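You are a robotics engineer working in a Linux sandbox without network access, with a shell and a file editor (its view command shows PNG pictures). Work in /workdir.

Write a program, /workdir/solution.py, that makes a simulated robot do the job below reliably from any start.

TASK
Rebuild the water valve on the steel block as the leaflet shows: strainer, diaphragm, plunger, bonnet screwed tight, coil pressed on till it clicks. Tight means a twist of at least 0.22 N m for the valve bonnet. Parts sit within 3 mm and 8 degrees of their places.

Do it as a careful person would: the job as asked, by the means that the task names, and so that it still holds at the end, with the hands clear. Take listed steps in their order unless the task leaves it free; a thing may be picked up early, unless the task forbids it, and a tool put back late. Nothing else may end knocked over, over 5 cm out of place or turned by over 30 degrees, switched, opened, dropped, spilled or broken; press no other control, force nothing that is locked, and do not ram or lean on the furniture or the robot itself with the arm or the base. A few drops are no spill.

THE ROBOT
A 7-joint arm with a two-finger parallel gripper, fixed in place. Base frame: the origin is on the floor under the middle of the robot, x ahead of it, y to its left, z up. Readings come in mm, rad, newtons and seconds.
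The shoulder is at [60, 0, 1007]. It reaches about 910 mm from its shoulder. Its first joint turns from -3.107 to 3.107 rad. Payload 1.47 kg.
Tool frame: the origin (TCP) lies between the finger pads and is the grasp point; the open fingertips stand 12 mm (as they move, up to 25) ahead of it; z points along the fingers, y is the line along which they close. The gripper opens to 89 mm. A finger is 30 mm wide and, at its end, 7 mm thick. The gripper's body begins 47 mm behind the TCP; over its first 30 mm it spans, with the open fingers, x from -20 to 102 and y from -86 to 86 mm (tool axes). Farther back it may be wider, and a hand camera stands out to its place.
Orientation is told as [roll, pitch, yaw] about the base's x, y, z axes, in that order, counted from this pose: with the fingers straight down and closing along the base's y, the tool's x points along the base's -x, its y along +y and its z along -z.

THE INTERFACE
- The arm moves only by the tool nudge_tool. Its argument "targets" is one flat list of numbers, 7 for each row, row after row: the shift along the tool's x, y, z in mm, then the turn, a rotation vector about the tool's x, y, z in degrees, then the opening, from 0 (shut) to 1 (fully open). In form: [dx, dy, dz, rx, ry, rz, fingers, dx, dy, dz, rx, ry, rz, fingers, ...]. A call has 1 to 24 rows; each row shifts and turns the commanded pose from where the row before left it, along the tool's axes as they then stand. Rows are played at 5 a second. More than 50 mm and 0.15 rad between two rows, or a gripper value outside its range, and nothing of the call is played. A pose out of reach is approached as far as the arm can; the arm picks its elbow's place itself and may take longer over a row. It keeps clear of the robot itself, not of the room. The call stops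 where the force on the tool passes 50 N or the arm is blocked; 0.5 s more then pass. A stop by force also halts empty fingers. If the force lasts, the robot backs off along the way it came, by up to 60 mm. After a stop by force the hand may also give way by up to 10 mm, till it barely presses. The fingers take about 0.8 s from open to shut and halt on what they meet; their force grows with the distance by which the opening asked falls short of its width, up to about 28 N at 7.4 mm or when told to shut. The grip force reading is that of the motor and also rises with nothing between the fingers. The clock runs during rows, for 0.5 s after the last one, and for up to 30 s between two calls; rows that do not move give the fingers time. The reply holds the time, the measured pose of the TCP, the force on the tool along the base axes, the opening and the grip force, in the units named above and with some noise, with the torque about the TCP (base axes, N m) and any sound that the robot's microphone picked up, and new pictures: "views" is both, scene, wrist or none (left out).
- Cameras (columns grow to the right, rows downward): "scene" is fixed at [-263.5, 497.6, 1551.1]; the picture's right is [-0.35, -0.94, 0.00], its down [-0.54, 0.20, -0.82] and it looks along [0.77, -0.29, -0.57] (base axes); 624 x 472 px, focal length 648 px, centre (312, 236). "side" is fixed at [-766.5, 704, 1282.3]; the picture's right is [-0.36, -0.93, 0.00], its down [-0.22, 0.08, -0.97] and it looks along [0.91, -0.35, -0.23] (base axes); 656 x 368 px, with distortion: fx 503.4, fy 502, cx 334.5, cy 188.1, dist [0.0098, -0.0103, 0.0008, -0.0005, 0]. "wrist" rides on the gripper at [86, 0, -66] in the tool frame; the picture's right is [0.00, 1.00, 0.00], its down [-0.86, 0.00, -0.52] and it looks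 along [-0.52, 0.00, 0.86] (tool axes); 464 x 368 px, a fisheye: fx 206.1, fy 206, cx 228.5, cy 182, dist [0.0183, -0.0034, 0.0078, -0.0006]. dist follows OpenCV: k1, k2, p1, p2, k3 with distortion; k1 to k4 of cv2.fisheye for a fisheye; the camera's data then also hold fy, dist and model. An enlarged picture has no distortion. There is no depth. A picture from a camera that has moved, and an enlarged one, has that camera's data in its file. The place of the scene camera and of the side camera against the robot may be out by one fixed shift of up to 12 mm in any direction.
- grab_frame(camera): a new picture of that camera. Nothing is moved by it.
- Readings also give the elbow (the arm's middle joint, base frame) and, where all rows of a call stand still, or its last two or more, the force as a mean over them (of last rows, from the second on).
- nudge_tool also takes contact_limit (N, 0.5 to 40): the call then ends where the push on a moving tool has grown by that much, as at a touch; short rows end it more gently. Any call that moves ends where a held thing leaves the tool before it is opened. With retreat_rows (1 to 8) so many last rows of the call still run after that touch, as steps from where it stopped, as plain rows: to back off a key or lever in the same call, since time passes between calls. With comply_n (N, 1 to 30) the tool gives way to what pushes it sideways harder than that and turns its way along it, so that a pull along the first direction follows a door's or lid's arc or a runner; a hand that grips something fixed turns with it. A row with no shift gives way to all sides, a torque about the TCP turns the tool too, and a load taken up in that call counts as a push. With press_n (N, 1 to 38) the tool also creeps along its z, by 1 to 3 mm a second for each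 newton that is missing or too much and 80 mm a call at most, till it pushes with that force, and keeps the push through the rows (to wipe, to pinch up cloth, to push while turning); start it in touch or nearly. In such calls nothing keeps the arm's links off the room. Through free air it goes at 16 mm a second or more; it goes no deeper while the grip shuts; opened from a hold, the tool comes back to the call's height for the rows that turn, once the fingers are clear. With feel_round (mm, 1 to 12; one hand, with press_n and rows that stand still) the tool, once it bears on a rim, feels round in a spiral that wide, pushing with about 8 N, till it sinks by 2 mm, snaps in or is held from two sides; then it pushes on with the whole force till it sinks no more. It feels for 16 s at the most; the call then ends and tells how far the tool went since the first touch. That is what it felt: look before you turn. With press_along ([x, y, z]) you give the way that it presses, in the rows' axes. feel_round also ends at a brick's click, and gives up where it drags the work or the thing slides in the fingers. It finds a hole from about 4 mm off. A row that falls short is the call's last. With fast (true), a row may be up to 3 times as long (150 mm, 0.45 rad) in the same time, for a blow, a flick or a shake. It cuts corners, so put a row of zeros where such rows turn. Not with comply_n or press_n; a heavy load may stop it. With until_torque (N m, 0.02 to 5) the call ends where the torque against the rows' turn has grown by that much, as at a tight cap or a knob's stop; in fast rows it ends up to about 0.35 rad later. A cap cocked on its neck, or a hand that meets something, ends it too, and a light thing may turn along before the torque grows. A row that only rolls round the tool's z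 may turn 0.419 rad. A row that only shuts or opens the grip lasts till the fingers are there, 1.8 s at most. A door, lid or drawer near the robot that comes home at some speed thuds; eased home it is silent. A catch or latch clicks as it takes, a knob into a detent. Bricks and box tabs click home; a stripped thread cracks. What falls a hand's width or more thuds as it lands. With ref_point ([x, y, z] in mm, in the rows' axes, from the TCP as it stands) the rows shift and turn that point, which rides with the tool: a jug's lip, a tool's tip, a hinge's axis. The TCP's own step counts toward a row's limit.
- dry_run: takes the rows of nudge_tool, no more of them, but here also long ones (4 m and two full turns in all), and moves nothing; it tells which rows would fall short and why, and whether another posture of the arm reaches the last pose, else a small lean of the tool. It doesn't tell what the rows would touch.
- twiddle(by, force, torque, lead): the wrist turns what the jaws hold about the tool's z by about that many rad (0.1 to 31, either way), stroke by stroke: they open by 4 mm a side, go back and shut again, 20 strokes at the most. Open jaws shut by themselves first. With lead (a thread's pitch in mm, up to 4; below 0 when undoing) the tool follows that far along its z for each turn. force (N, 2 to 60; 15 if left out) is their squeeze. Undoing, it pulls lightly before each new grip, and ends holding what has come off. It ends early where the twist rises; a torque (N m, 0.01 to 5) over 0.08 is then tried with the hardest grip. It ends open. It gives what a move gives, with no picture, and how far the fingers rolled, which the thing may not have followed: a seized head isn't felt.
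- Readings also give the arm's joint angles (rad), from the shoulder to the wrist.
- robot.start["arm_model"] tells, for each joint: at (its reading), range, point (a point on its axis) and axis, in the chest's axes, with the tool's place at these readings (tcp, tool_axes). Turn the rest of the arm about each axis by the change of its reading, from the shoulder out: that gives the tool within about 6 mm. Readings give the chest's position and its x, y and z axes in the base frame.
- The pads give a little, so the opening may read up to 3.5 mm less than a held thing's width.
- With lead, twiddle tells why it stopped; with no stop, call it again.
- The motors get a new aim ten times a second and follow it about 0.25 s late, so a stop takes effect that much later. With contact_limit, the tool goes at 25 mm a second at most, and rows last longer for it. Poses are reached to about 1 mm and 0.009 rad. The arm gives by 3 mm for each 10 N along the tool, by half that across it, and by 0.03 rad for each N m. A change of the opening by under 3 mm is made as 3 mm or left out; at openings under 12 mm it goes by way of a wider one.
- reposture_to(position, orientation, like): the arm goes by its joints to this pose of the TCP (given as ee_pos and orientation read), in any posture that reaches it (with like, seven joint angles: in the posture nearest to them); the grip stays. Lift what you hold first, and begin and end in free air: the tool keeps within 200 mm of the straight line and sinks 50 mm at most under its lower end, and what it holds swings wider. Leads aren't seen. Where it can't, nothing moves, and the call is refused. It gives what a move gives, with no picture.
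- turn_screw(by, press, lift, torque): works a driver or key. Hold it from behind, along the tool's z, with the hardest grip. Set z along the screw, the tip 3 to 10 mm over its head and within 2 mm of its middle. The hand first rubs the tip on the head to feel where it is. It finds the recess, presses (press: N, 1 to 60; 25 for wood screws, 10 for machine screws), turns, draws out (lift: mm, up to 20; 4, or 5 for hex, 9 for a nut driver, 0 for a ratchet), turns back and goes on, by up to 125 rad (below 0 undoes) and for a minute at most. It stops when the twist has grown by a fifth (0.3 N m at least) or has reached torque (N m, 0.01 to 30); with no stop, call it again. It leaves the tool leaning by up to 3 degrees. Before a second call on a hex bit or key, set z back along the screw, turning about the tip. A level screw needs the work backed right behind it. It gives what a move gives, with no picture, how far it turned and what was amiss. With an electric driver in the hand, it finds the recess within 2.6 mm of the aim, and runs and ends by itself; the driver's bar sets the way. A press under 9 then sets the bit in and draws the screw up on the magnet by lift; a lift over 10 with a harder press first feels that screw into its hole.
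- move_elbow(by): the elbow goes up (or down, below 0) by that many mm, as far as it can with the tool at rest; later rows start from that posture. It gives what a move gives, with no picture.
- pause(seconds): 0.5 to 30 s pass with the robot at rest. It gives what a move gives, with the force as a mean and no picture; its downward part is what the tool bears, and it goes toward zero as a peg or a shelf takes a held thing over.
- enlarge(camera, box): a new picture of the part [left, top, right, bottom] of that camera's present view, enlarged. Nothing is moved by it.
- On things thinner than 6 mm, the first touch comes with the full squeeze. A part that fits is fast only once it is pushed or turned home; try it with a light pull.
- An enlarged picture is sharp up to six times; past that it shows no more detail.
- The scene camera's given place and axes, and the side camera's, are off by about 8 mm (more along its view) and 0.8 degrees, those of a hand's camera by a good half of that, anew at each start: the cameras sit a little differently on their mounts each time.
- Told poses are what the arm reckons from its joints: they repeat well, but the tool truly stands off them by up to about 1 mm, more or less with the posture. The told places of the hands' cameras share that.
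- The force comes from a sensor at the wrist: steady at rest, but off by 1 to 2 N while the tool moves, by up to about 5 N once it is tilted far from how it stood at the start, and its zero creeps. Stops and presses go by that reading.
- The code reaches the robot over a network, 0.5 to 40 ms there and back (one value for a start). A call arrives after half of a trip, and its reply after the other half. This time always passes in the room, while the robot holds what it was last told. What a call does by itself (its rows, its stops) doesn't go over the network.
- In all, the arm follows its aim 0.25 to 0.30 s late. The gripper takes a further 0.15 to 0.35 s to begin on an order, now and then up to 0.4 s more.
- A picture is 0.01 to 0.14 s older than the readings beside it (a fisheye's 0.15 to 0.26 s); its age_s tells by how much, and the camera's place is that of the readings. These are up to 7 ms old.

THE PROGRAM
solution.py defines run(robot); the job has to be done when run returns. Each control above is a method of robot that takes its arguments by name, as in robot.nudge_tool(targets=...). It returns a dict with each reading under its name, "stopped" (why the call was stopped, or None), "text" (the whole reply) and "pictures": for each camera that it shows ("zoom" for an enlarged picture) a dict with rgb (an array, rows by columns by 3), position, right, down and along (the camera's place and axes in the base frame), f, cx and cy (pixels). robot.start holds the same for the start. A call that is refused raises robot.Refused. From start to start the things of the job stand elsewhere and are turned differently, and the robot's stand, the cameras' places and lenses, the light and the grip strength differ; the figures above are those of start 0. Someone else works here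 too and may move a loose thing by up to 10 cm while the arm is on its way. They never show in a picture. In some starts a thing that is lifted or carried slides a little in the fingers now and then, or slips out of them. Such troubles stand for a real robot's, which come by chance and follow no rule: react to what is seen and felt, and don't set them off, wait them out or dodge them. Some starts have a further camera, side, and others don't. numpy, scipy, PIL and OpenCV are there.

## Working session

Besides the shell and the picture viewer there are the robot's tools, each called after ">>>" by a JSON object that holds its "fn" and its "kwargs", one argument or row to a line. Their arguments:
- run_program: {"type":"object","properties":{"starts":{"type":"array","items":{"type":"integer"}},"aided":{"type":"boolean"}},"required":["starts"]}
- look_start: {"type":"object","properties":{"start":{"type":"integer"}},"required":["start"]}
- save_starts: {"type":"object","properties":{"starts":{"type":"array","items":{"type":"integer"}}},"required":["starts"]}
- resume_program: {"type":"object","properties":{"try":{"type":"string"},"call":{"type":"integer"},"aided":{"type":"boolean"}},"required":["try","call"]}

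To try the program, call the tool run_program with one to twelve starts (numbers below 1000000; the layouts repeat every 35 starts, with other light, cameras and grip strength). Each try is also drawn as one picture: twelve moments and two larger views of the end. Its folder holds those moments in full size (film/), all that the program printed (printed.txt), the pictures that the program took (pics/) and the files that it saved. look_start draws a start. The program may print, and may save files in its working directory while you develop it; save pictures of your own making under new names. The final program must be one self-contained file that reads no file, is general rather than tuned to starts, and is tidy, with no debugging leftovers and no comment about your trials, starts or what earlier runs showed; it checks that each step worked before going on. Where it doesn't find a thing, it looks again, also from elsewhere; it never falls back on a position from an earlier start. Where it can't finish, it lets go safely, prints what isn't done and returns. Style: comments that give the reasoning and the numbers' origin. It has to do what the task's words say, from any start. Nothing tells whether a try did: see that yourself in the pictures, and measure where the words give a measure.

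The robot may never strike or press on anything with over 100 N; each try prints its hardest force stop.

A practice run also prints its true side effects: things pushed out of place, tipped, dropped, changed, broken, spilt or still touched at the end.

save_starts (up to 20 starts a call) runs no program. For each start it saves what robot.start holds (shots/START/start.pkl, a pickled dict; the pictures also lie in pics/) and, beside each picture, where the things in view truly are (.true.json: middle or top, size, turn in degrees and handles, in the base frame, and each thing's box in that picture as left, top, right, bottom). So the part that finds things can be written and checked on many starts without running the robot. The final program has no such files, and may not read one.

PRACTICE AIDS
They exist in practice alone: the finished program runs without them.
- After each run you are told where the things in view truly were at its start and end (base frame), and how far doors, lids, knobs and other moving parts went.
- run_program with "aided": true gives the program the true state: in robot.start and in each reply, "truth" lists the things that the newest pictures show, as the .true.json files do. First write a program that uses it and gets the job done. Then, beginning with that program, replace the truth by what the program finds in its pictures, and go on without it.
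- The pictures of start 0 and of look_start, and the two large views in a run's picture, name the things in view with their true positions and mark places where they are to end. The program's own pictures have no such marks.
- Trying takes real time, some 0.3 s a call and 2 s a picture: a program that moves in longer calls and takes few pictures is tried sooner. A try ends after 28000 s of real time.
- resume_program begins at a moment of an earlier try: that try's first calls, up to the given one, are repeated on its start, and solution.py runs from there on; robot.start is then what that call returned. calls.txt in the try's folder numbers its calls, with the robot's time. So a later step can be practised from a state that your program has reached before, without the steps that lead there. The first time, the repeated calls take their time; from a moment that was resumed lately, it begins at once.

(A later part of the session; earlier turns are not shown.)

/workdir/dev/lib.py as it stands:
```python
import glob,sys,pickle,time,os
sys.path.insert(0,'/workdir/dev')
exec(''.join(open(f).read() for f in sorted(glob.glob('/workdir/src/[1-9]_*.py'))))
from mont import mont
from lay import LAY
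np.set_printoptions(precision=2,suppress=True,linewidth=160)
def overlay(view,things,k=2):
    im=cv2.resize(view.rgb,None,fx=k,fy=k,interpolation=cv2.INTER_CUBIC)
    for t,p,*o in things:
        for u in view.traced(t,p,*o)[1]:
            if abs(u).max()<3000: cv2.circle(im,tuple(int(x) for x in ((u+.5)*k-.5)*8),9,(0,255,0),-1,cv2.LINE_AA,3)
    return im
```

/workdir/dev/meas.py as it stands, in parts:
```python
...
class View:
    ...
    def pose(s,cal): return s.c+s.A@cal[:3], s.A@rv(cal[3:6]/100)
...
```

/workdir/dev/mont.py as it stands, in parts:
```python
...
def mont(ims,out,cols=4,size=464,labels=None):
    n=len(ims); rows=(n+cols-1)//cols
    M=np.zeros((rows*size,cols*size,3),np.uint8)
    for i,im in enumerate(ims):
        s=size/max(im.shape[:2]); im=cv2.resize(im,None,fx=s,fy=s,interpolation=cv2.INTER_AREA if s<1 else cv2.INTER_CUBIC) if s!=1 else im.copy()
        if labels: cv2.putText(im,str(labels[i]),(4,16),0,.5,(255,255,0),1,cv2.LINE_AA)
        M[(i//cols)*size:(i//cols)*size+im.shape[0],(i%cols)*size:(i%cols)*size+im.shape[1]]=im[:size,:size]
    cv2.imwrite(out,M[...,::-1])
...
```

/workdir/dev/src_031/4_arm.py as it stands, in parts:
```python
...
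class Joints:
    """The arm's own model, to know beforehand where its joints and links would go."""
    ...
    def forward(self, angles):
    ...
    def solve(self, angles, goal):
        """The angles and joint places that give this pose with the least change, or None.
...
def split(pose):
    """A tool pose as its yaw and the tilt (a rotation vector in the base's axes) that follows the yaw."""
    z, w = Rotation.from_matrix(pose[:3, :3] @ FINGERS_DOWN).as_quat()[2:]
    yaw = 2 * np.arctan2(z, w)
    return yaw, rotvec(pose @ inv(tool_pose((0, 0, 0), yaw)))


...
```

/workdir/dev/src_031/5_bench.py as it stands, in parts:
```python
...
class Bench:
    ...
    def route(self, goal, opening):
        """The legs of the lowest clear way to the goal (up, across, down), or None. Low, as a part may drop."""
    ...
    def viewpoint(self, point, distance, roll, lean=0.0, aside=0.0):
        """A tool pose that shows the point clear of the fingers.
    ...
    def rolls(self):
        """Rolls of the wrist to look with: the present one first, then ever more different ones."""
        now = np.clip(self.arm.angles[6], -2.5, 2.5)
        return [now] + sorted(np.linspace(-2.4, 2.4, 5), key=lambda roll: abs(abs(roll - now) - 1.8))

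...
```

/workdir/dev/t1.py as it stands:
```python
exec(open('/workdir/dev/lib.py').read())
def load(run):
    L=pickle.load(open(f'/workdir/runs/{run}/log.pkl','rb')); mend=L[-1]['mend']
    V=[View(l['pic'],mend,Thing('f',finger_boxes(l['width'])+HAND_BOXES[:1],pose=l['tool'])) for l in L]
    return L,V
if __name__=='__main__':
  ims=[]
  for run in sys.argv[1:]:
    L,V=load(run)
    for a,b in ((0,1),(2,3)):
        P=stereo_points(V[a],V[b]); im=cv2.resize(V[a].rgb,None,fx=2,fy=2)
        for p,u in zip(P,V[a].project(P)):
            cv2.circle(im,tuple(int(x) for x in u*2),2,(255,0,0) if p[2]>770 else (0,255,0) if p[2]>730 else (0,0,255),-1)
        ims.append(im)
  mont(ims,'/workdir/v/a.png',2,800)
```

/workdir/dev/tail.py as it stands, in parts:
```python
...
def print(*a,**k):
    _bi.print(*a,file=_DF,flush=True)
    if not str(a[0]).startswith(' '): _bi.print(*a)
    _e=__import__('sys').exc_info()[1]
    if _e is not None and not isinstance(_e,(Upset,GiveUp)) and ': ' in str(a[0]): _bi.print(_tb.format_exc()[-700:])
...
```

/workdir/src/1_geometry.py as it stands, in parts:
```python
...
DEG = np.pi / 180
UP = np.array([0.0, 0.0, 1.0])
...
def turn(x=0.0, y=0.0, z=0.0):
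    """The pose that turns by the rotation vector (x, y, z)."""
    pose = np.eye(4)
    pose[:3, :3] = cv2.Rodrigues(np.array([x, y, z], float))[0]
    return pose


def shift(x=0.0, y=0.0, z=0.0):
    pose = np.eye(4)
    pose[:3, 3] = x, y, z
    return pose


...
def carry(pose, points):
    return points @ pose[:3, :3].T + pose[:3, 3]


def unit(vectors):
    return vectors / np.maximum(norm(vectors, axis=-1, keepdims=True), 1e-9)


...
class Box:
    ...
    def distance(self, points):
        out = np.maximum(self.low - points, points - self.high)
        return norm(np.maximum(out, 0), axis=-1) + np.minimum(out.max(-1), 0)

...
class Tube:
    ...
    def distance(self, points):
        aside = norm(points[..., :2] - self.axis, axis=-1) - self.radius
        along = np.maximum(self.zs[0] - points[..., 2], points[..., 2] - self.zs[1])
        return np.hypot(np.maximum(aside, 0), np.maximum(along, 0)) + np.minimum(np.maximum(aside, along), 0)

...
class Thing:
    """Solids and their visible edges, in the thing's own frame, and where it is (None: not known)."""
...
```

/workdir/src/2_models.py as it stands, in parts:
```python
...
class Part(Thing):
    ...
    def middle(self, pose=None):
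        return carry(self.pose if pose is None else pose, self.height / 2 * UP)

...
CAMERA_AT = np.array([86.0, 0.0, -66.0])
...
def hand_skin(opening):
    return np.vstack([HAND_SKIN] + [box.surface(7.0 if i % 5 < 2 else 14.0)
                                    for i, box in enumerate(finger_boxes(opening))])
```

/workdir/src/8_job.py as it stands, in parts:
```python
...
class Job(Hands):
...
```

>>> {"fn": "run_program", "kwargs": {
  "starts": [2,3,4,5,10,13],
  "aided": true
}}

```text
start 2: the program ran to its end; ended at 945 s after 657 calls; force stops 0; side effects: none; picture: runs/032_start2/film.png
truly, at the start (base frame, mm): water valve body middle [614.0, 325.0, 778.0], turned 103.0 degrees; inlet strainer middle [540.0, -11.0, 763.0], turned -176.0 degrees; valve diaphragm middle [611.0, 79.0, 768.0], turned -92.0 degrees; valve plunger middle [610.0, 19.0, 772.0], turned -92.0 degrees; valve bonnet middle [674.0, 122.0, 786.0], turned -92.0 degrees; solenoid coil middle [646.0, 5.0, 772.0], turned 5.0 degrees
truly, at the end (base frame, mm): water valve body middle [607.0, 325.0, 778.0], turned 103.0 degrees; inlet strainer middle [617.0, 284.0, 805.0], turned 103.0 degrees; valve diaphragm middle [603.0, 345.0, 803.0], turned -84.0 degrees; valve plunger middle [602.0, 345.0, 820.0], turned 155.0 degrees; valve bonnet middle [603.0, 345.0, 821.0], turned 84.0 degrees; solenoid coil middle [600.0, 344.0, 830.0], turned 104.0 degrees; valve parts board middle [645.0, 78.0, 757.0], turned -92.0 degrees; water valve leaflet middle [875.0, 277.0, 883.0], turned -87.0 degrees
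truly, parts that move: pizza box lid flap turns from 90 (shut) to 0 (open) degrees: 0 at the start, 0 to 0 on the way, 0 at the end; pizza box left lid wing turns from 90 (shut) to 0 (open) degrees: 0 at the start, 0 to 0 on the way, 0 at the end; pizza box lid turns from 90 (shut) to 0 (open) degrees: 0 at the start, 0 to 0 on the way, 0 at the end
TOPPLED diaphragm 1 TRUE [620.0, 95.0, 768.0] y-87.0 t0 pic 38
TOPPLED plunger 1 TRUE [617.0, 80.0, 763.0] y-150.0 t90 pic 58
MOVED [801] coil [646.0, 62.0, 776.0] -> [650.0, 59.0, 776.0] t90 tcp [641.2, 28.9, 802.5]
TOPPLED coil 1 TRUE [650.0, 59.0, 776.0] y-9.0 t90 pic 148
The valve is rebuilt.
real 1131.2048342227936 robot 945.1

start 3: the program ran to its end; ended at 835 s after 511 calls; force stops 0; side effects: none; picture: runs/032_start3/film.png
truly, at the start (base frame, mm): water valve body middle [721.0, 209.0, 778.0], turned 137.0 degrees; inlet strainer middle [539.0, 317.0, 759.0], turned 1.0 degrees; valve diaphragm middle [491.0, 273.0, 768.0], turned -25.0 degrees; valve plunger middle [418.0, 237.0, 772.0], turned 79.0 degrees; valve bonnet middle [511.0, 193.0, 781.0], turned -13.0 degrees; solenoid coil middle [430.0, 189.0, 772.0], turned -27.0 degrees; valve parts board middle [488.0, 226.0, 757.0], turned 171.0 degrees
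truly, at the end (base frame, mm): water valve body middle [720.0, 209.0, 778.0], turned 137.0 degrees; inlet strainer middle [751.0, 180.0, 805.0], turned 136.0 degrees; valve diaphragm middle [706.0, 223.0, 804.0], turned -32.0 degrees; valve plunger middle [706.0, 223.0, 821.0], turned 78.0 degrees; valve bonnet middle [706.0, 223.0, 821.0], turned -18.0 degrees; solenoid coil middle [704.0, 221.0, 830.0], turned 137.0 degrees; water valve leaflet middle [693.0, -10.0, 883.0], turned 179.0 degrees; valve parts board middle [488.0, 226.0, 757.0], turned 171.0 degrees; carrot top middle [497.0, -218.0, 762.0], turned -150.0 degrees; lemon peel middle [535.0, -240.0, 763.0], turned 90.0 degrees; scrap saucer middle [510.0, -240.0, 760.0], turned 0.0 degrees; celery stub middle [498.0, -260.0, 762.0], turned -30.0 degrees
truly, parts that move: pizza box lid flap turns from 90 (shut) to 0 (open) degrees: 0 at the start, 0 to 0 on the way, 0 at the end
MOVED [125] diaphragm [491.0, 273.0, 768.0] -> [542.0, 243.0, 768.0] t0 tcp [530.9, 315.5, 843.6]
MOVED [125] bonnet [511.0, 193.0, 781.0] -> [529.0, 230.0, 780.0] t90 tcp [530.9, 315.5, 843.6]
TOPPLED plunger 0 TRUE [485.0, 261.0, 763.0] y61.0 t90 pic 77
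fit the bonnet: the move was stopped (stopped in row 4: the held thing left the tool; the commanded pose is now the measured one)
TOPPLED coil 0 TRUE [493.0, 218.0, 772.0] y0.0 t0 pic 149
The valve is rebuilt.
real 967.5552756786346 robot 835.2

start 4: the program ran to its end; ended at 797 s after 524 calls; force stops 0; side effects: none; picture: runs/032_start4/film.png
truly, at the start (base frame, mm): water valve body middle [678.0, 272.0, 778.0], turned -163.0 degrees; inlet strainer middle [509.0, 339.0, 771.0], turned 176.0 degrees; valve diaphragm middle [447.0, 344.0, 768.0], turned 176.0 degrees; valve plunger middle [361.0, 272.0, 772.0], turned -85.0 degrees; valve bonnet middle [487.0, 279.0, 786.0], turned 176.0 degrees; solenoid coil middle [402.0, 285.0, 772.0], turned 176.0 degrees; carrot top middle [447.0, -168.0, 762.0], turned -150.0 degrees; scrap saucer middle [460.0, -190.0, 760.0], turned 0.0 degrees; celery stub middle [448.0, -210.0, 762.0], turned -30.0 degrees; lemon peel middle [485.0, -190.0, 763.0], turned 90.0 degrees; water valve leaflet middle [717.0, 40.0, 883.0], turned 170.0 degrees
truly, at the end (base frame, mm): water valve body middle [675.0, 271.0, 778.0], turned -165.0 degrees; inlet strainer middle [716.0, 283.0, 805.0], turned 16.0 degrees; valve diaphragm middle [656.0, 266.0, 803.0], turned 38.0 degrees; valve plunger middle [656.0, 266.0, 820.0], turned -83.0 degrees; valve bonnet middle [656.0, 266.0, 821.0], turned -1.0 degrees; solenoid coil middle [657.0, 263.0, 830.0], turned -164.0 degrees; water valve leaflet middle [717.0, 40.0, 883.0], turned 170.0 degrees; valve parts board middle [444.0, 310.0, 757.0], turned 176.0 degrees
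truly, parts that move: pizza box left lid wing turns from 90 (shut) to 0 (open) degrees: 0 at the start, 0 to 0 on the way, 0 at the end; pizza box lid flap turns from 90 (shut) to 0 (open) degrees: 0 at the start, 0 to 0 on the way, 0 at the end; pizza box lid turns from 90 (shut) to 0 (open) degrees: 0 at the start, 0 to 0 on the way, 0 at the end
MOVED [119] bonnet [487.0, 279.0, 786.0] -> [457.0, 278.0, 786.0] t0 tcp [448.4, 358.1, 852.2]
TOPPLED diaphragm 2 TRUE [483.0, 332.0, 768.0] y47.0 t0 pic 37
TOPPLED plunger 2 TRUE [440.0, 345.0, 763.0] y-121.0 t90 pic 59
fit the bonnet: the move was stopped (stopped in row 5: the held thing left the tool; the commanded pose is now the measured one)
TOPPLED coil 2 TRUE [427.0, 304.0, 772.0] y-180.0 t0 pic 128
fit the coil: the coil or its neighbour has moved
fit the coil: the coil does not sit right
The valve is rebuilt.
real 919.9028670787811 robot 797.4

start 5: the program ran to its end; ended at 864 s after 526 calls; force stops 0; side effects: none; picture: runs/032_start5/film.png
truly, at the start (base frame, mm): water valve body middle [702.0, 293.0, 778.0], turned 120.0 degrees; inlet strainer middle [392.0, 199.0, 763.0], turned 149.0 degrees; valve diaphragm middle [495.0, 314.0, 768.0], turned -180.0 degrees; valve plunger middle [404.0, 269.0, 772.0], turned 156.0 degrees; valve bonnet middle [510.0, 245.0, 781.0], turned 98.0 degrees; solenoid coil middle [455.0, 251.0, 772.0], turned -180.0 degrees
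truly, at the end (base frame, mm): water valve body middle [701.0, 293.0, 778.0], turned 120.0 degrees; inlet strainer middle [723.0, 257.0, 805.0], turned 120.0 degrees; valve diaphragm middle [691.0, 311.0, 804.0], turned -28.0 degrees; valve plunger middle [691.0, 311.0, 820.0], turned 65.0 degrees; valve bonnet middle [691.0, 311.0, 821.0], turned 114.0 degrees; solenoid coil middle [688.0, 309.0, 830.0], turned 120.0 degrees; water valve leaflet middle [746.0, 39.0, 883.0], turned 178.0 degrees; valve parts board middle [495.0, 280.0, 757.0], turned 180.0 degrees; dish sponge middle [783.0, -166.0, 766.0]; carrot top middle [497.0, -168.0, 762.0], turned -150.0 degrees; lemon peel middle [535.0, -190.0, 763.0], turned 90.0 degrees; scrap saucer middle [510.0, -190.0, 760.0], turned 0.0 degrees
truly, parts that move: pizza box left lid wing turns from 90 (shut) to 0 (open) degrees: 0 at the start, 0 to 0 on the way, 0 at the end; pizza box lid flap turns from 90 (shut) to 0 (open) degrees: 0 at the start, 0 to 0 on the way, 0 at the end; spray bottle trigger turns from 0 (shut) to 20 (open) degrees: -0 at the start, -0 to -0 on the way, -0 at the end
MOVED [151] leaflet [746.0, 44.0, 883.0] -> [746.0, 39.0, 883.0] t0 tcp [743.0, 171.7, 856.4]
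fit the strainer: the move was stopped (stopped in row 6: the arm was blocked; the commanded pose is now the measured one)
MOVED [184] bonnet [509.0, 245.0, 781.0] -> [493.0, 243.0, 780.0] t90 tcp [497.5, 320.9, 818.5]
fit the diaphragm: the move was stopped (stopped in row 1: the held thing left the tool; the commanded pose is now the measured one)
TOPPLED plunger 0 TRUE [508.0, 319.0, 763.0] y-150.0 t90 pic 92
TOPPLED coil 0 TRUE [516.0, 278.0, 772.0] y60.0 t0 pic 173
The valve is rebuilt.
real 984.5567963123322 robot 863.9

start 10: the program ran to its end; ended at 762 s after 489 calls; force stops 0; side effects: none; picture: runs/032_start10/film.png
truly, at the start (base frame, mm): water valve body middle [705.0, 280.0, 778.0], turned -86.0 degrees; inlet strainer middle [386.0, 266.0, 763.0], turned -123.0 degrees; valve diaphragm middle [495.0, 265.0, 768.0], turned -18.0 degrees; valve plunger middle [456.0, 261.0, 772.0], turned -61.0 degrees; valve bonnet middle [547.0, 209.0, 786.0], turned 175.0 degrees; solenoid coil middle [449.0, 197.0, 772.0], turned 57.0 degrees; water valve leaflet middle [668.0, -33.0, 883.0], turned 176.0 degrees; carrot top middle [497.0, -218.0, 762.0], turned -150.0 degrees; scrap saucer middle [510.0, -240.0, 760.0], turned 0.0 degrees; lemon peel middle [535.0, -240.0, 763.0], turned 90.0 degrees; celery stub middle [498.0, -260.0, 762.0], turned -30.0 degrees; valve parts board middle [504.0, 240.0, 757.0], turned 175.0 degrees
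truly, at the end (base frame, mm): water valve body middle [685.0, 228.0, 778.0], turned -86.0 degrees; inlet strainer middle [682.0, 270.0, 805.0], turned -85.0 degrees; valve diaphragm middle [686.0, 208.0, 804.0], turned 81.0 degrees; valve plunger middle [687.0, 208.0, 821.0], turned -99.0 degrees; valve bonnet middle [686.0, 208.0, 821.0], turned 84.0 degrees; solenoid coil middle [689.0, 208.0, 830.0], turned -86.0 degrees; water valve leaflet middle [668.0, -33.0, 883.0], turned 176.0 degrees; valve parts board middle [504.0, 240.0, 757.0], turned 175.0 degrees; carrot top middle [497.0, -218.0, 762.0], turned -150.0 degrees; lemon peel middle [535.0, -240.0, 763.0], turned 90.0 degrees; scrap saucer middle [510.0, -240.0, 760.0], turned 0.0 degrees; celery stub middle [498.0, -260.0, 762.0], turned -30.0 degrees; dirty plate middle [765.0, 120.0, 516.0], turned 40.0 degrees
truly, parts that move: pizza box lid flap turns from 90 (shut) to 0 (open) degrees: 0 at the start, 0 to 0 on the way, 0 at the end; pizza box left lid wing turns from 90 (shut) to 0 (open) degrees: 0 at the start, 0 to 0 on the way, 0 at the end; pizza box lid turns from 90 (shut) to 0 (open) degrees: 0 at the start, 0 to 0 on the way, 0 at the end
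MOVED [45] body [705.0, 280.0, 778.0] -> [685.0, 228.0, 778.0] t0 tcp [665.5, 204.7, 857.1]
find the valve and the parts: the valve is not where it was
TOPPLED diaphragm 2 TRUE [576.0, 255.0, 768.0] y88.0 t0 pic 46
TOPPLED plunger 2 TRUE [499.0, 270.0, 763.0] y32.0 t90 pic 68
TOPPLED coil 2 TRUE [527.0, 236.0, 772.0] y60.0 t0 pic 141
The valve is rebuilt.
real 854.0616812705994 robot 762.2

start 13: the program ran to its end; ended at 925 s after 566 calls; force stops 0; side effects: none; picture: runs/032_start13/film.png
truly, at the start (base frame, mm): water valve body middle [654.0, 301.0, 778.0], turned 117.0 degrees; inlet strainer middle [443.0, 379.0, 759.0], turned -163.0 degrees; valve diaphragm middle [441.0, 303.0, 768.0], turned 178.0 degrees; valve plunger middle [352.0, 251.0, 772.0], turned 52.0 degrees; valve bonnet middle [483.0, 239.0, 786.0], turned 178.0 degrees; solenoid coil middle [398.0, 241.0, 772.0], turned 178.0 degrees; valve parts board middle [439.0, 269.0, 757.0], turned 178.0 degrees; water valve leaflet middle [651.0, 72.0, 883.0], turned -178.0 degrees
truly, at the end (base frame, mm): water valve body middle [713.0, 292.0, 778.0], turned 118.0 degrees; inlet strainer middle [732.0, 256.0, 805.0], turned 118.0 degrees; valve diaphragm middle [703.0, 310.0, 804.0], turned 115.0 degrees; valve plunger middle [704.0, 310.0, 820.0], turned -82.0 degrees; valve bonnet middle [704.0, 310.0, 821.0], turned -41.0 degrees; solenoid coil middle [701.0, 308.0, 830.0], turned 118.0 degrees; water valve leaflet middle [651.0, 72.0, 883.0], turned -178.0 degrees; valve parts board middle [439.0, 269.0, 757.0], turned 178.0 degrees; dish sponge middle [683.0, -165.0, 766.0]
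truly, parts that move: pizza box left lid wing turns from 90 (shut) to 0 (open) degrees: 0 at the start, 0 to 0 on the way, 0 at the end; pizza box lid flap turns from 90 (shut) to 0 (open) degrees: 0 at the start, 0 to 0 on the way, 0 at the end; pizza box lid turns from 90 (shut) to 0 (open) degrees: 0 at the start, 0 to 0 on the way, 0 at the end
MOVED [38] body [654.0, 301.0, 778.0] -> [713.0, 292.0, 778.0] t0 tcp [614.2, 206.7, 861.1]
find the valve and the parts: the valve is not where it was
TOPPLED diaphragm 1 TRUE [441.0, 278.0, 768.0] y113.0 t0 pic 70
TOPPLED plunger 1 TRUE [437.0, 301.0, 763.0] y-146.0 t90 pic 95
TOPPLED coil 1 TRUE [445.0, 286.0, 777.0] y-180.0 t90 pic 154
The valve is rebuilt.
real 975.7454471588135 robot 925.5
```

```bash
cd /workdir/runs && sed -n 1,6p 032_start5/dbg.txt | cut -c1-230; grep -n -B14 -A8 "MOVED.*leaflet" 032_start5/dbg.txt | cut -c1-250
```

```text
  [1s pic 0 cpu 0.1] locate_board [507.34 285.65 737.78] y179.4 t0.0
  [14s pic 4 cpu 0.7] map_obstacles [751.74 138.15 732.44] y177.3 t60.0 w420 clutter 0 TRUE [746.0, 44.0, 883.0] y178.0 t0
  [28s pic 5 cpu 9.5] find_body [690.9  300.82 741.51] y119.4 t0.0TRUE [702.0, 293.0, 778.0] y120.0 t0
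  [49s pic 11 cpu 1.4] calibrate [700.92 293.99 750.4 ] y120.2 t0.0 mend [ -5.24  -3.54 -13.12] [ 0.21  0.11 -0.9 ]
  [49s pic 11 cpu 0.6] map_obstacles [741.54 147.2  750.4 ] y178.8 t59.1 w420 clutter 0 TRUE [746.0, 44.0, 883.0] y178.0 t0
  [52s pic 13 cpu 0.6] measure coil 0.84 err [-0.23  0.08 -0.13] y-179.8/-180.0 t0.2/0
26-  [106s pic 28 cpu 0.2] measure bonnet 0.42 err [-1.38  2.13  1.  ] y160.8/98.0 t88.0/90
27-  [106s pic 29 cpu 0.2] measure bonnet 0.07 err [  21.98 -127.96   -8.98] y-39.2/98.0 t92.3/90
28-  [106s pic 30 cpu 0.2] measure bonnet 0.10 err [ 12.49 -25.69   0.52] y76.0/98.0 t88.5/90
29-  [106s pic 30 cpu 13.6] hunt bonnet err [-1.38  2.13  1.  ] y160.8/98.0 t88.0/90
30-  [128s pic 31 cpu 0.3] measure strainer 0.88 err [-0.74  0.94  0.54] y149.4/149.0 t0.7/0
31-    stance strainer 0.81 rise -0.4 lean 0.9 err [-0.58  0.61  0.13] y150.2/149.0 t0.9/0
32-  [134s pic 31 cpu 14.9] take strainer w4.0 tilt 0 q7 -2.08
33-  [134s pic 31 cpu 15.1] fetch strainer 
34-  [134s pic 32 cpu 0.3] see_in_hand [0.51, 0.62, 0.56] w4.0 in_hand [ 4.34  0.23 40.95] sl-0.3 seat [116.83 314.06 -15.54] err [-0.04  0.31  0.16] y149.3/149.0 t0.6/0 TH[ 4.08 -0.04 27.81]
35-  [141s pic 33 cpu 0.3] see_in_hand [0.66, 0.47, 0.49] w4.0 in_hand [ 4.45  0.14 40.93] sl-0.5 seat [ 0.44  0.14 21.33] err [-0.29  1.01  0.03] y120.3/120.0 t0.1/1 TH[ 3.32 -0.19 27.67]
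36-  [141s pic 34 cpu 0.1] track_body 0.85 [701.05 293.81 750.4 ] y120.3 t0.0
37-      [145] nudge_tool stopped: stopped in row 13: the force on the tool changed by as much as was ask F=[0.0, 0.2, 0.8] T=[-0.05, 0.02, 0.0]
38-  [148s pic 34 cpu 0.8] insert strainer tilt 1 q7 -1.68
39-  [150s pic 35 cpu 0.1] track_body 0.70 [700.27 294.   750.4 ] y120.3 t0.0
40:MOVED [151] leaflet [746.0, 44.0, 883.0] -> [746.0, 39.0, 883.0] t0 tcp [743.0, 171.7, 856.4]
41-      [151] nudge_tool stopped: stopped in row 6: the arm was blocked; the commanded pose is now the m F=[0.2, 0.5, 0.2] T=[-0.07, 0.03, 0.01]
42-fit the strainer: the move was stopped (stopped in row 6: the arm was blocked; the commanded pose is now the measured one)
43-  [156s pic 36 cpu 0.0] recover 
44-  [158s pic 37 cpu 0.1] track_body 0.75 [700.39 293.63 750.4 ] y120.2 t0.0
45-  [163s pic 39 cpu 0.1] track_body 0.80 [700.9  293.66 750.4 ] y120.3 t0.0
46-  [163s pic 40 cpu 0.7] seated strainer True [0.87, 0.86, 0.89, 0.87] [-0.29 -0.43  0.45] y0.1 t0.3 err [-0.45  0.37  1.14] y120.4/120.0 t0.3/0
47-  [166s pic 42 cpu 0.1] measure plunger 0.79 err [-0.28  0.39  0.39] y0.0/156.0 t0.3/0
48-  [166s pic 43 cpu 0.2] measure bonnet 0.61 err [0.12 1.6  0.55] y177.9/98.0 t89.2/90
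```

```bash
cd /workdir/runs && grep -n "track_body\|insert\|read_bonnet\|press_home" 032_start2/dbg.txt | awk '{print}' | cut -c1-130 | sed -n 1,200p | awk 'NR%2==1' | tail -42
```

```text
27:  [107s pic 26 cpu 0.1] track_body 0.70 [613.51 325.45 750.33] y102.7 t0.0
30:  [116s pic 27 cpu 0.1] track_body 0.92 [613.93 325.41 750.33] y102.7 t0.0
54:  [197s pic 47 cpu 0.1] track_body 0.71 [613.83 325.55 750.33] y102.8 t0.0
57:  [205s pic 48 cpu 0.1] track_body 0.82 [613.77 325.39 750.33] y102.8 t0.0
106:  [384s pic 83 cpu 0.0] track_body 0.84 [613.72 325.72 750.33] y102.8 t0.0
108:  [392s pic 84 cpu 0.1] track_body 0.82 [613.65 325.44 750.33] y102.8 t0.0
119:  [432s pic 94 cpu 0.0] track_body 0.79 [613.82 325.74 750.33] y102.8 t0.0
122:  [446s pic 95 cpu 0.1] track_body 0.78 [613.78 325.46 750.33] y102.8 t0.0
126:  [452s pic 99 cpu 0.0] track_body 0.87 [613.79 325.39 750.33] y102.8 t0.0
128:  [458s pic 101 cpu 0.0] track_body 0.85 [613.73 325.77 750.33] y102.8 t0.0
130:  [480s pic 103 cpu 0.0] track_body 0.73 [613.39 325.72 750.33] y102.8 t0.0
132:  [502s pic 105 cpu 0.0] track_body 0.81 [613.41 325.56 750.33] y102.8 t0.0
134:  [525s pic 107 cpu 0.0] track_body 0.73 [613.49 325.62 750.33] y102.8 t0.0
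136:  [538s pic 109 cpu 0.0] track_body 0.80 [613.74 325.48 750.33] y102.8 t0.0
138:  [545s pic 111 cpu 0.0] track_body 0.77 [613.52 325.43 750.33] y102.8 t0.0
143:  [575s pic 113 cpu 0.0] track_body 0.74 [613.28 325.57 750.33] y102.9 t0.0
147:  [588s pic 115 cpu 0.0] track_body 0.72 [612.98 325.51 750.33] y103.1 t0.0
151:  [600s pic 117 cpu 0.0] track_body 0.74 [612.9  325.6  750.33] y103.1 t0.0
155:  [614s pic 119 cpu 0.0] track_body 0.75 [612.78 325.78 750.33] y103.1 t0.0
160:  [627s pic 121 cpu 0.0] track_body 0.71 [612.27 325.56 750.33] y103.4 t0.0
164:  [642s pic 123 cpu 0.0] track_body 0.57 [611.88 325.78 750.33] y103.5 t0.0
168:  [654s pic 125 cpu 0.0] track_body 0.67 [611.93 326.03 750.33] y104.0 t0.0
172:  [667s pic 127 cpu 0.0] track_body 0.63 [611.49 325.9  750.33] y104.3 t0.0
176:  [681s pic 129 cpu 0.0] track_body 0.79 [610.49 325.67 750.33] y104.1 t0.0
180:  [694s pic 131 cpu 0.0] track_body 0.86 [610.01 325.85 750.33] y104.1 t0.0
184:  [708s pic 133 cpu 0.0] track_body 0.74 [608.99 325.61 750.33] y103.6 t0.0
188:  [721s pic 135 cpu 0.0] track_body 0.83 [608.35 325.89 750.33] y103.8 t0.0
192:  [733s pic 137 cpu 0.0] track_body 0.80 [607.73 325.68 750.33] y104.0 t0.0
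196:  [745s pic 139 cpu 0.0] track_body 0.80 [607.38 325.85 750.33] y103.8 t0.0
200:  [755s pic 141 cpu 0.0] track_body 0.75 [607.27 325.75 750.33] y103.7 t0.0
231:  [897s pic 162 cpu 0.0] track_body 0.85 [607.3  325.6  750.33] y103.7 t0.0
233:  [909s pic 163 cpu 0.0] track_body 0.73 [607.11 325.72 750.33] y103.7 t0.0
236:  [915s pic 167 cpu 0.0] track_body 0.85 [606.99 325.27 750.33] y103.7 t0.0
241:  [927s pic 168 cpu 0.0] track_body 0.90 [606.75 325.84 750.33] y103.7 t0.0
244:  [936s pic 172 cpu 0.0] track_body 0.72 [607.08 325.9  750.33] y103.7 t0.0
```

```bash
cd /workdir/dev && ls ../runs/032_start5 ../runs/032_start5/film; cat > t44.py <<'E'
from t1 import *
L,V=load('032_start5'); st=pickle.load(open('/workdir/shots/5/start.pkl','rb')); J=Joints(st)
lf=Thing('l',[Box(*zip(L[0]['leaflet'][1],L[0]['leaflet'][2]))],pose=L[0]['leaflet'][0]); print(lf.pose,lf.solids[0].low,lf.solids[0].high)
for i in range(32,41):
    l=L[i]; tool,pts,ax=J.forward(l['q']); print(i,l['tool'][:3,3],'yaw/tilt',split(l['tool'])[0]/DEG,split(l['tool'])[1]/DEG,'q',l['q'],'\n   ',pts[3],pts[5],pts[6],lf.distance(pts[3:]),lf.distance(carry(l['tool'],hand_skin(l['width']))).min(),l['width'])
mont([V[i].rgb for i in (0,2,34,35,36,37)],'/workdir/v/a.png',3,600,list('abcdef'))
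E
python3 t44.py; sed -n 128,170p ../runs/032_start2/dbg.txt | cut -c1-200
```

```text
../runs/032_start5:
calls.txt
dbg.txt
film
film.png
log.pkl
pics
printed.txt
solution.py

../runs/032_start5/film:
00_0s.png
01_31s.png
02_100s.png
03_131s.png
04_166s.png
05_206s.png
06_288s.png
07_360s.png
08_453s.png
09_562s.png
10_776s.png
11_864s.png
[[ -1.    -0.01   0.02 650.82]
 [  0.02  -0.51   0.86 149.13]
 [  0.     0.86   0.51 750.4 ]
 [  0.     0.     0.     1.  ]] [-300.74    0.   -130.  ] [119.26 310.     3.  ]
32 [723.8 254.5 854.7] yaw/tilt -59.817825144025754 [-0.56 -0.06 -0.  ] q [ 0.3   1.1   0.19  0.68 -0.18  1.37 -1.67] 
    [ 328.54   93.53 1094.46] [ 653.97  225.32 1101.67] [ 723.3   255.87 1004.52] [235.45 242.84 242.84 220.41] 114.55234430149687 4.0
33 [723.8 254.5 854.7] yaw/tilt -59.817825144025754 [-0.56 -0.06 -0.  ] q [ 0.3   1.1   0.19  0.68 -0.18  1.37 -1.67] 
    [ 328.54   93.53 1094.46] [ 653.97  225.32 1101.67] [ 723.3   255.87 1004.52] [235.45 242.84 242.84 220.41] 114.55234430149687 4.0
34 [723.9 199.9 907.1] yaw/tilt -62.796346233862984 [-0.18  0.1   0.  ] q [ 0.21  0.95  0.2   0.81 -0.16  1.4  -1.69] 
    [ 319.71   65.44 1136.52] [ 653.07  174.49 1153.99] [ 724.23  200.43 1056.81] [250.01 227.29 227.29 199.74] 91.87772299954736 16.9
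35 [723.9 199.9 907.1] yaw/tilt -62.796346233862984 [-0.18  0.1   0.  ] q [ 0.21  0.95  0.2   0.81 -0.16  1.4  -1.69] 
    [ 319.71   65.44 1136.52] [ 653.07  174.49 1153.99] [ 724.23  200.43 1056.81] [250.01 227.29 227.29 199.74] 91.87772299954736 16.9
36 [711.4 203.1 907.4] yaw/tilt -41.48237355097162 [ 0.25 -0.07 -0.  ] q [ 0.15  0.87  0.3   0.96 -0.23  1.34 -2.02] 
    [ 310.66   52.91 1158.26] [ 640.85  172.41 1153.67] [ 710.97  202.07 1056.81] [265.3  225.22 225.22 200.9 ] 89.38956295257003 31.0
37 [711.4 203.1 907.4] yaw/tilt -41.48237355097162 [ 0.25 -0.07 -0.  ] q [ 0.15  0.87  0.3   0.96 -0.23  1.34 -2.02] 
    [ 310.66   52.91 1158.26] [ 640.85  172.41 1153.67] [ 710.97  202.07 1056.81] [265.3  225.22 225.22 200.9 ] 89.38956295257003 31.0
38 [658.7 200.2 860.1] yaw/tilt 201.35581239111045 [29.55 -6.01  0.  ] q [-0.01  0.55  0.24  1.73  0.55  0.74 -0.56] 
    [ 256.1    11.48 1230.44] [ 559.24   93.61 1073.32] [643.57 126.86 989.88] [345.68 113.56 113.56 100.77] 34.78735369213723 31.0
39 [658.7 200.2 860.1] yaw/tilt 201.35581239111045 [29.55 -6.01  0.  ] q [-0.01  0.55  0.24  1.73  0.55  0.74 -0.56] 
    [ 256.1    11.48 1230.44] [ 559.24   93.61 1073.32] [643.57 126.86 989.88] [345.68 113.56 113.56 100.77] 34.78735369213723 31.0
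40 [479.2 244.9 959.7] yaw/tilt 245.1786848960303 [ 0.16 -0.33  0.  ] q [ 0.25  0.06  0.29  2.   -0.02  1.08 -0.59] 
    [ 121.45   30.76 1296.48] [ 412.87  204.64 1206.1 ] [ 478.42  244.13 1109.54] [494.32 304.37 304.37 265.58] 156.51903976027086 31.0
  [458s pic 101 cpu 0.0] track_body 0.85 [613.73 325.77 750.33] y102.8 t0.0
  [458s pic 102 cpu 0.1] read_bonnet bonnet z 51.46 ribs -5.5 sh 0.76 TRUE [609.0, 345.0, 829.0] y-81.0 t0 body y103.0
  [480s pic 103 cpu 0.0] track_body 0.73 [613.39 325.72 750.33] y102.8 t0.0
  [480s pic 104 cpu 0.1] read_bonnet bonnet z 49.41 ribs 5.1 sh 0.78 TRUE [609.0, 345.0, 827.0] y-12.0 t0 body y103.0
  [502s pic 105 cpu 0.0] track_body 0.81 [613.41 325.56 750.33] y102.8 t0.0
  [502s pic 106 cpu 0.1] read_bonnet bonnet z 47.53 ribs 5.0 sh 0.74 TRUE [609.0, 345.0, 825.0] y58.0 t0 body y103.0
  [525s pic 107 cpu 0.0] track_body 0.73 [613.49 325.62 750.33] y102.8 t0.0
  [525s pic 108 cpu 0.1] read_bonnet bonnet z 45.35 ribs 2.6 sh 0.75 TRUE [609.0, 345.0, 823.0] y127.0 t0 body y103.0
  [538s pic 109 cpu 0.0] track_body 0.80 [613.74 325.48 750.33] y102.8 t0.0
  [538s pic 110 cpu 0.1] read_bonnet bonnet z 44.70 ribs 4.4 sh 0.75 TRUE [609.0, 345.0, 822.0] y-15.0 t0 body y103.0
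  [545s pic 111 cpu 0.0] track_body 0.77 [613.52 325.43 750.33] y102.8 t0.0
  [545s pic 112 cpu 0.1] read_bonnet bonnet z 44.20 ribs -2.7 sh 0.78 TRUE [609.0, 345.0, 822.0] y-59.0 t0 body y103.0
      [562] nudge_tool stopped: stopped in row 14: the torque grew by the amount asked; the commanded  F=[1.2, -0.5, 1.5] T=[-0.12, -0.1, -0.3]
      bears False [-0.09 -0.08  0.07] 0.01
      move: gap [ 0.09 -0.33  0.68] [ 0.    0.23 -0.8 ] q [ 0.31  0.79  0.36  1.35 -0.29  1.06 -2.46] dq [-0.    0.    0.   -0.    0.    0.   -0.02]
  [575s pic 113 cpu 0.0] track_body 0.74 [613.28 325.57 750.33] y102.9 t0.0
  [575s pic 114 cpu 0.1] read_bonnet bonnet z 43.65 ribs -2.6 sh 0.78 TRUE [609.0, 345.0, 822.0] y156.0 t0 body y103.0
      [578] nudge_tool stopped: stopped in row 3: the torque grew by the amount asked; the commanded p F=[-1.1, -1.0, 2.5] T=[0.14, 0.0, -0.26]
      bears False [ 0.19 -0.03  0.21] 0.02
  [588s pic 115 cpu 0.0] track_body 0.72 [612.98 325.51 750.33] y103.1 t0.0
  [588s pic 116 cpu 0.1] read_bonnet bonnet z 43.96 ribs 6.4 sh 0.75 TRUE [609.0, 345.0, 822.0] y149.0 t0 body y103.0
      [591] nudge_tool stopped: stopped in row 3: the torque grew by the amount asked; the commanded p F=[-0.5, -0.4, 0.3] T=[-0.12, 0.02, -0.17]
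      bears False [ 0.23 -0.01  0.26] 0.02
  [600s pic 117 cpu 0.0] track_body 0.74 [612.9  325.6  750.33] y103.1 t0.0
  [600s pic 118 cpu 0.1] read_bonnet bonnet z 43.95 ribs -2.0 sh 0.79 TRUE [609.0, 345.0, 822.0] y143.0 t0 body y103.0
      [604] nudge_tool stopped: stopped in row 3: the torque grew by the amount asked; the commanded p F=[-0.8, -1.0, 4.5] T=[0.0, 0.0, -0.1]
      bears False [-0.21  0.09  0.08] 0.02
  [614s pic 119 cpu 0.0] track_body 0.75 [612.78 325.78 750.33] y103.1 t0.0
  [614s pic 120 cpu 0.1] read_bonnet bonnet z 44.07 ribs 5.7 sh 0.76 TRUE [609.0, 345.0, 822.0] y131.0 t0 body y103.0
      [617] nudge_tool stopped: stopped in row 4: the torque grew by the amount asked; the commanded p F=[-0.3, 1.5, -0.2] T=[-0.15, -0.22, -0.37]
      bears False [ 0.42 -0.11  0.22] 0.01
      move: gap [-0.06 -0.06 -0.21] [-0.17 -0.23 -0.65] q [ 0.29  0.79  0.38  1.36 -0.31  1.04 -2.45] dq [-0.   -0.    0.    0.01 -0.   -0.01 -0.01]
  [627s pic 121 cpu 0.0] track_body 0.71 [612.27 325.56 750.33] y103.4 t0.0
  [627s pic 122 cpu 0.1] read_bonnet bonnet z 43.97 ribs -0.7 sh 0.77 TRUE [608.0, 345.0, 822.0] y125.0 t0 body y103.0
      [631] nudge_tool stopped: stopped in row 3: the torque grew by the amount asked; the commanded p F=[-0.6, 0.4, 0.4] T=[-0.12, -0.04, -0.3]
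      bears False [-0.15 -0.13  0.16] 0.02
  [642s pic 123 cpu 0.0] track_body 0.57 [611.88 325.78 750.33] y103.5 t0.0
  [642s pic 124 cpu 0.1] read_bonnet bonnet z 43.69 ribs -3.1 sh 0.76 TRUE [607.0, 345.0, 822.0] y122.0 t0 body y104.0
      [645] nudge_tool stopped: stopped in row 2: the torque grew by the amount asked; the commanded p F=[1.1, 1.7, -0.1] T=[-0.28, 0.0, -0.07]
      bears False [-0.13 -0.03  0.25] 0.02
  [654s pic 125 cpu 0.0] track_body 0.67 [611.93 326.03 750.33] y104.0 t0.0
  [654s pic 126 cpu 0.1] read_bonnet bonnet z 43.69 ribs -4.7 sh 0.74 TRUE [607.0, 345.0, 822.0] y118.0 t0 body y104.0
      [657] nudge_tool stopped: stopped in row 3: the torque grew by the amount asked; the commanded p F=[0.5, 0.9, -0.2] T=[-0.1, -0.1, -0.21]
```

```bash
cd /workdir/dev && cat > t45.py <<'E'
from t1 import *
L,V=load('032_start5'); st=pickle.load(open('/workdir/shots/5/start.pkl','rb'))
class R: start=st
j=Job(R); arm=j.arm; l=L[35]
j.leaflet=Thing('l',[Box(*zip(L[0]['leaflet'][1],L[0]['leaflet'][2]))],pose=L[0]['leaflet'][0]); j.table=L[0]['table']; j.board.pose=L[0]['board']; j.body.pose=shift(700.27,294,750.4)@turn(z=120.3*DEG)
arm.tool=arm.aim=l['tool']; arm.angles=l['q']; arm.width=l['width']; part=j.parts[0]; part.pose=j.body.pose@part.seat; middle=part.middle(); eye=V[35].eye
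poses=[j.viewpoint(middle,150,roll,30*DEG,aside) for roll in j.rolls() for aside in (0,1,-1)]
poses.sort(key=lambda pose:max(unit(carry(pose,CAMERA_AT)-middle)@unit(eye-middle),np.cos(28*DEG)))
for p in poses:
    legs=j.route(p,arm.width)
    if legs: break
q=arm.angles
for leg in legs:
    print('leg')
    for p in leg:
        q,pts=arm.joints.solve(q,p)
        fore=pts[3]+np.linspace(0,1,8)[:,None]*(pts[5]-pts[3])
        print(p[:3,3],split(p)[0]/DEG,split(p)[1]/DEG,q,'fore',j.leaflet.distance(fore).min().round(),'p6',j.leaflet.distance(pts[6]).round(),'axis',j.leaflet.distance(carry(p,-np.array([200,250,300])[:,None]*UP)).round(),'hand',j.leaflet.distance(carry(p,hand_skin(17))).min().round())
print(carry(inv(p),pts)); print(st['arm_model'])
E
python3 t45.py; sed -n 170,202p ../runs/032_start2/dbg.txt | grep -v track_body | cut -c1-200
```

```text
leg
[723.9 199.9 907.1] -62.796346233862984 [-0.18  0.1   0.  ] [ 0.21  0.95  0.2   0.81 -0.16  1.4  -1.69] fore 184.0 p6 200.0 axis [226. 252. 283.] hand 92.0
leg
[728.68 192.66 893.65] -62.523590449127944 [ 7.22 -1.41 -0.  ] [ 0.11  0.87  0.26  1.01 -0.08  1.22 -1.76] fore 164.0 p6 169.0 axis [190. 210. 239.] hand 80.0
[733.46 185.43 880.21] -62.25083466439292 [14.61 -2.92  0.  ] [ 0.01  0.84  0.32  1.13  0.    1.08 -1.84] fore 140.0 p6 138.0 axis [152. 168. 193.] hand 63.0
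[738.24 178.19 866.76] -61.97807887965787 [22.01 -4.43 -0.  ] [-0.09  0.85  0.39  1.22  0.1   0.97 -1.95] fore 109.0 p6 106.0 axis [114. 123. 147.] hand 37.0
[743.02 170.95 853.31] -61.70532309492283 [29.41 -5.94 -0.  ] [-0.19  0.88  0.46  1.28  0.19  0.89 -2.08] fore 73.0 p6 74.0 axis [ 75.  77. 101.] hand 12.0
leg
[743.02 170.95 853.31] -61.705323094922825 [29.41 -5.94 -0.  ] [-0.19  0.88  0.46  1.28  0.19  0.89 -2.08] fore 73.0 p6 74.0 axis [ 75.  77. 101.] hand 12.0
[[ 263.48 -607.6  -284.43]
 [ 263.48 -607.6  -284.43]
 [ 193.91 -373.07 -445.6 ]
 [ 176.94 -348.42 -402.48]
 [  36.9   -66.49 -246.83]
 [  36.9   -66.49 -246.83]
 [  -0.01   -0.11 -149.82]]
{'at': [1.31703, -0.26145, 0.0096, 2.01655, 0.00262, 1.38632, -1.81602], 'range': [[-3.05433, 3.05433], [-2.02458, 2.05949], [-3.05433, 3.05433], [-0.05236, 3.15905], [-3.05433, 3.05433], [-1.65806, 3.10669], [-3.05433, 3.05433]], 'point': [[60.0, 0.0, 0.0], [60.0, 0.0, 0.0], [41.0, -73.3, 283.0], [53.2, -24.1, 296.6], [138.1, 316.4, 310.0], [138.1, 316.4, 310.0], [156.5, 390.1, 213.0]], 'axis': [[0.0, 0.0, 1.0], [-0.968, 0.251, 0.0], [-0.0649, -0.2502, 0.966], [-0.9703, 0.242, -0.0025], [0.2383, 0.9537, -0.1833], [-0.9702, 0.2424, 0.0], [0.0, 0.0002, -1.0]], 'slides': [False, False, False, False, False, False, False], 'tcp': [156.5, 390.2, 63.2], 'tool_axes': [[-1.0, -0.0004, 0.0], [-0.0004, 1.0, 0.0002], [0.0, 0.0002, -1.0]]}
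      [657] nudge_tool stopped: stopped in row 3: the torque grew by the amount asked; the commanded p F=[0.5, 0.9, -0.2] T=[-0.1, -0.1, -0.21]
      bears False [-0.12 -0.09  0.1 ] 0.01
  [667s pic 128 cpu 0.1] read_bonnet bonnet z 43.41 ribs 2.8 sh 0.67 TRUE [606.0, 345.0, 822.0] y111.0 t0 body y104.0
      [670] nudge_tool stopped: stopped in row 3: the torque grew by the amount asked; the commanded p F=[-1.4, -2.1, 2.3] T=[0.05, -0.13, 0.06]
      bears False [-0.07 -0.01  0.24] 0.02
  [681s pic 130 cpu 0.1] read_bonnet bonnet z 43.80 ribs -6.2 sh 0.78 TRUE [606.0, 345.0, 822.0] y102.0 t0 body y104.0
      [684] nudge_tool stopped: stopped in row 3: the torque grew by the amount asked; the commanded p F=[1.9, 1.5, -0.3] T=[0.0, 0.06, 0.08]
      bears False [ 0.31 -0.27  0.32] 0.01
  [694s pic 132 cpu 0.1] read_bonnet bonnet z 43.85 ribs 4.0 sh 0.74 TRUE [605.0, 345.0, 822.0] y96.0 t0 body y104.0
      [698] nudge_tool stopped: stopped in row 7: the torque grew by the amount asked; the commanded p F=[-0.8, -2.6, 0.5] T=[0.02, -0.17, -0.32]
      bears False [-0.11 -0.06  0.24] 0.02
  [708s pic 134 cpu 0.1] read_bonnet bonnet z 43.52 ribs 2.2 sh 0.75 TRUE [604.0, 345.0, 822.0] y92.0 t1 body y103.0
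      [711] nudge_tool stopped: stopped in row 2: the torque grew by the amount asked; the commanded p F=[0.1, -0.8, -0.3] T=[0.21, -0.09, -0.1]
      bears False [-0.03 -0.04  0.15] 0.02
  [721s pic 136 cpu 0.1] read_bonnet bonnet z 43.93 ribs -1.8 sh 0.74 TRUE [604.0, 345.0, 822.0] y89.0 t0 body y104.0
      [724] nudge_tool stopped: stopped in row 2: the torque grew by the amount asked; the commanded p F=[-0.3, 0.9, -0.6] T=[-0.11, -0.09, -0.27]
      bears False [-0.08 -0.08  0.2 ] 0.02
  [733s pic 138 cpu 0.1] read_bonnet bonnet z 43.58 ribs -3.6 sh 0.78 TRUE [603.0, 345.0, 822.0] y87.0 t1 body y104.0
      [739] nudge_tool stopped: stopped in row 13: the torque grew by the amount asked; the commanded  F=[0.1, -0.5, -0.5] T=[0.11, -0.2, -0.07]
      bears True [-0.22  0.12  0.43] 0.02
  [745s pic 140 cpu 0.1] read_bonnet bonnet z 43.92 ribs -6.4 sh 0.76 TRUE [603.0, 345.0, 822.0] y84.0 t0 body y104.0
      [748] nudge_tool stopped: stopped in row 3: the torque grew by the amount asked; the commanded p F=[-1.5, -1.6, 0.0] T=[0.09, 0.02, -0.2]
      bears True [ 0.01 -0.13  0.39] 0.01
  [755s pic 142 cpu 0.1] read_bonnet bonnet z 43.80 ribs -5.5 sh 0.79 TRUE [602.0, 345.0, 822.0] y84.0 t1 body y103.0
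  [762s pic 143 cpu 0.2] survey coil 
```

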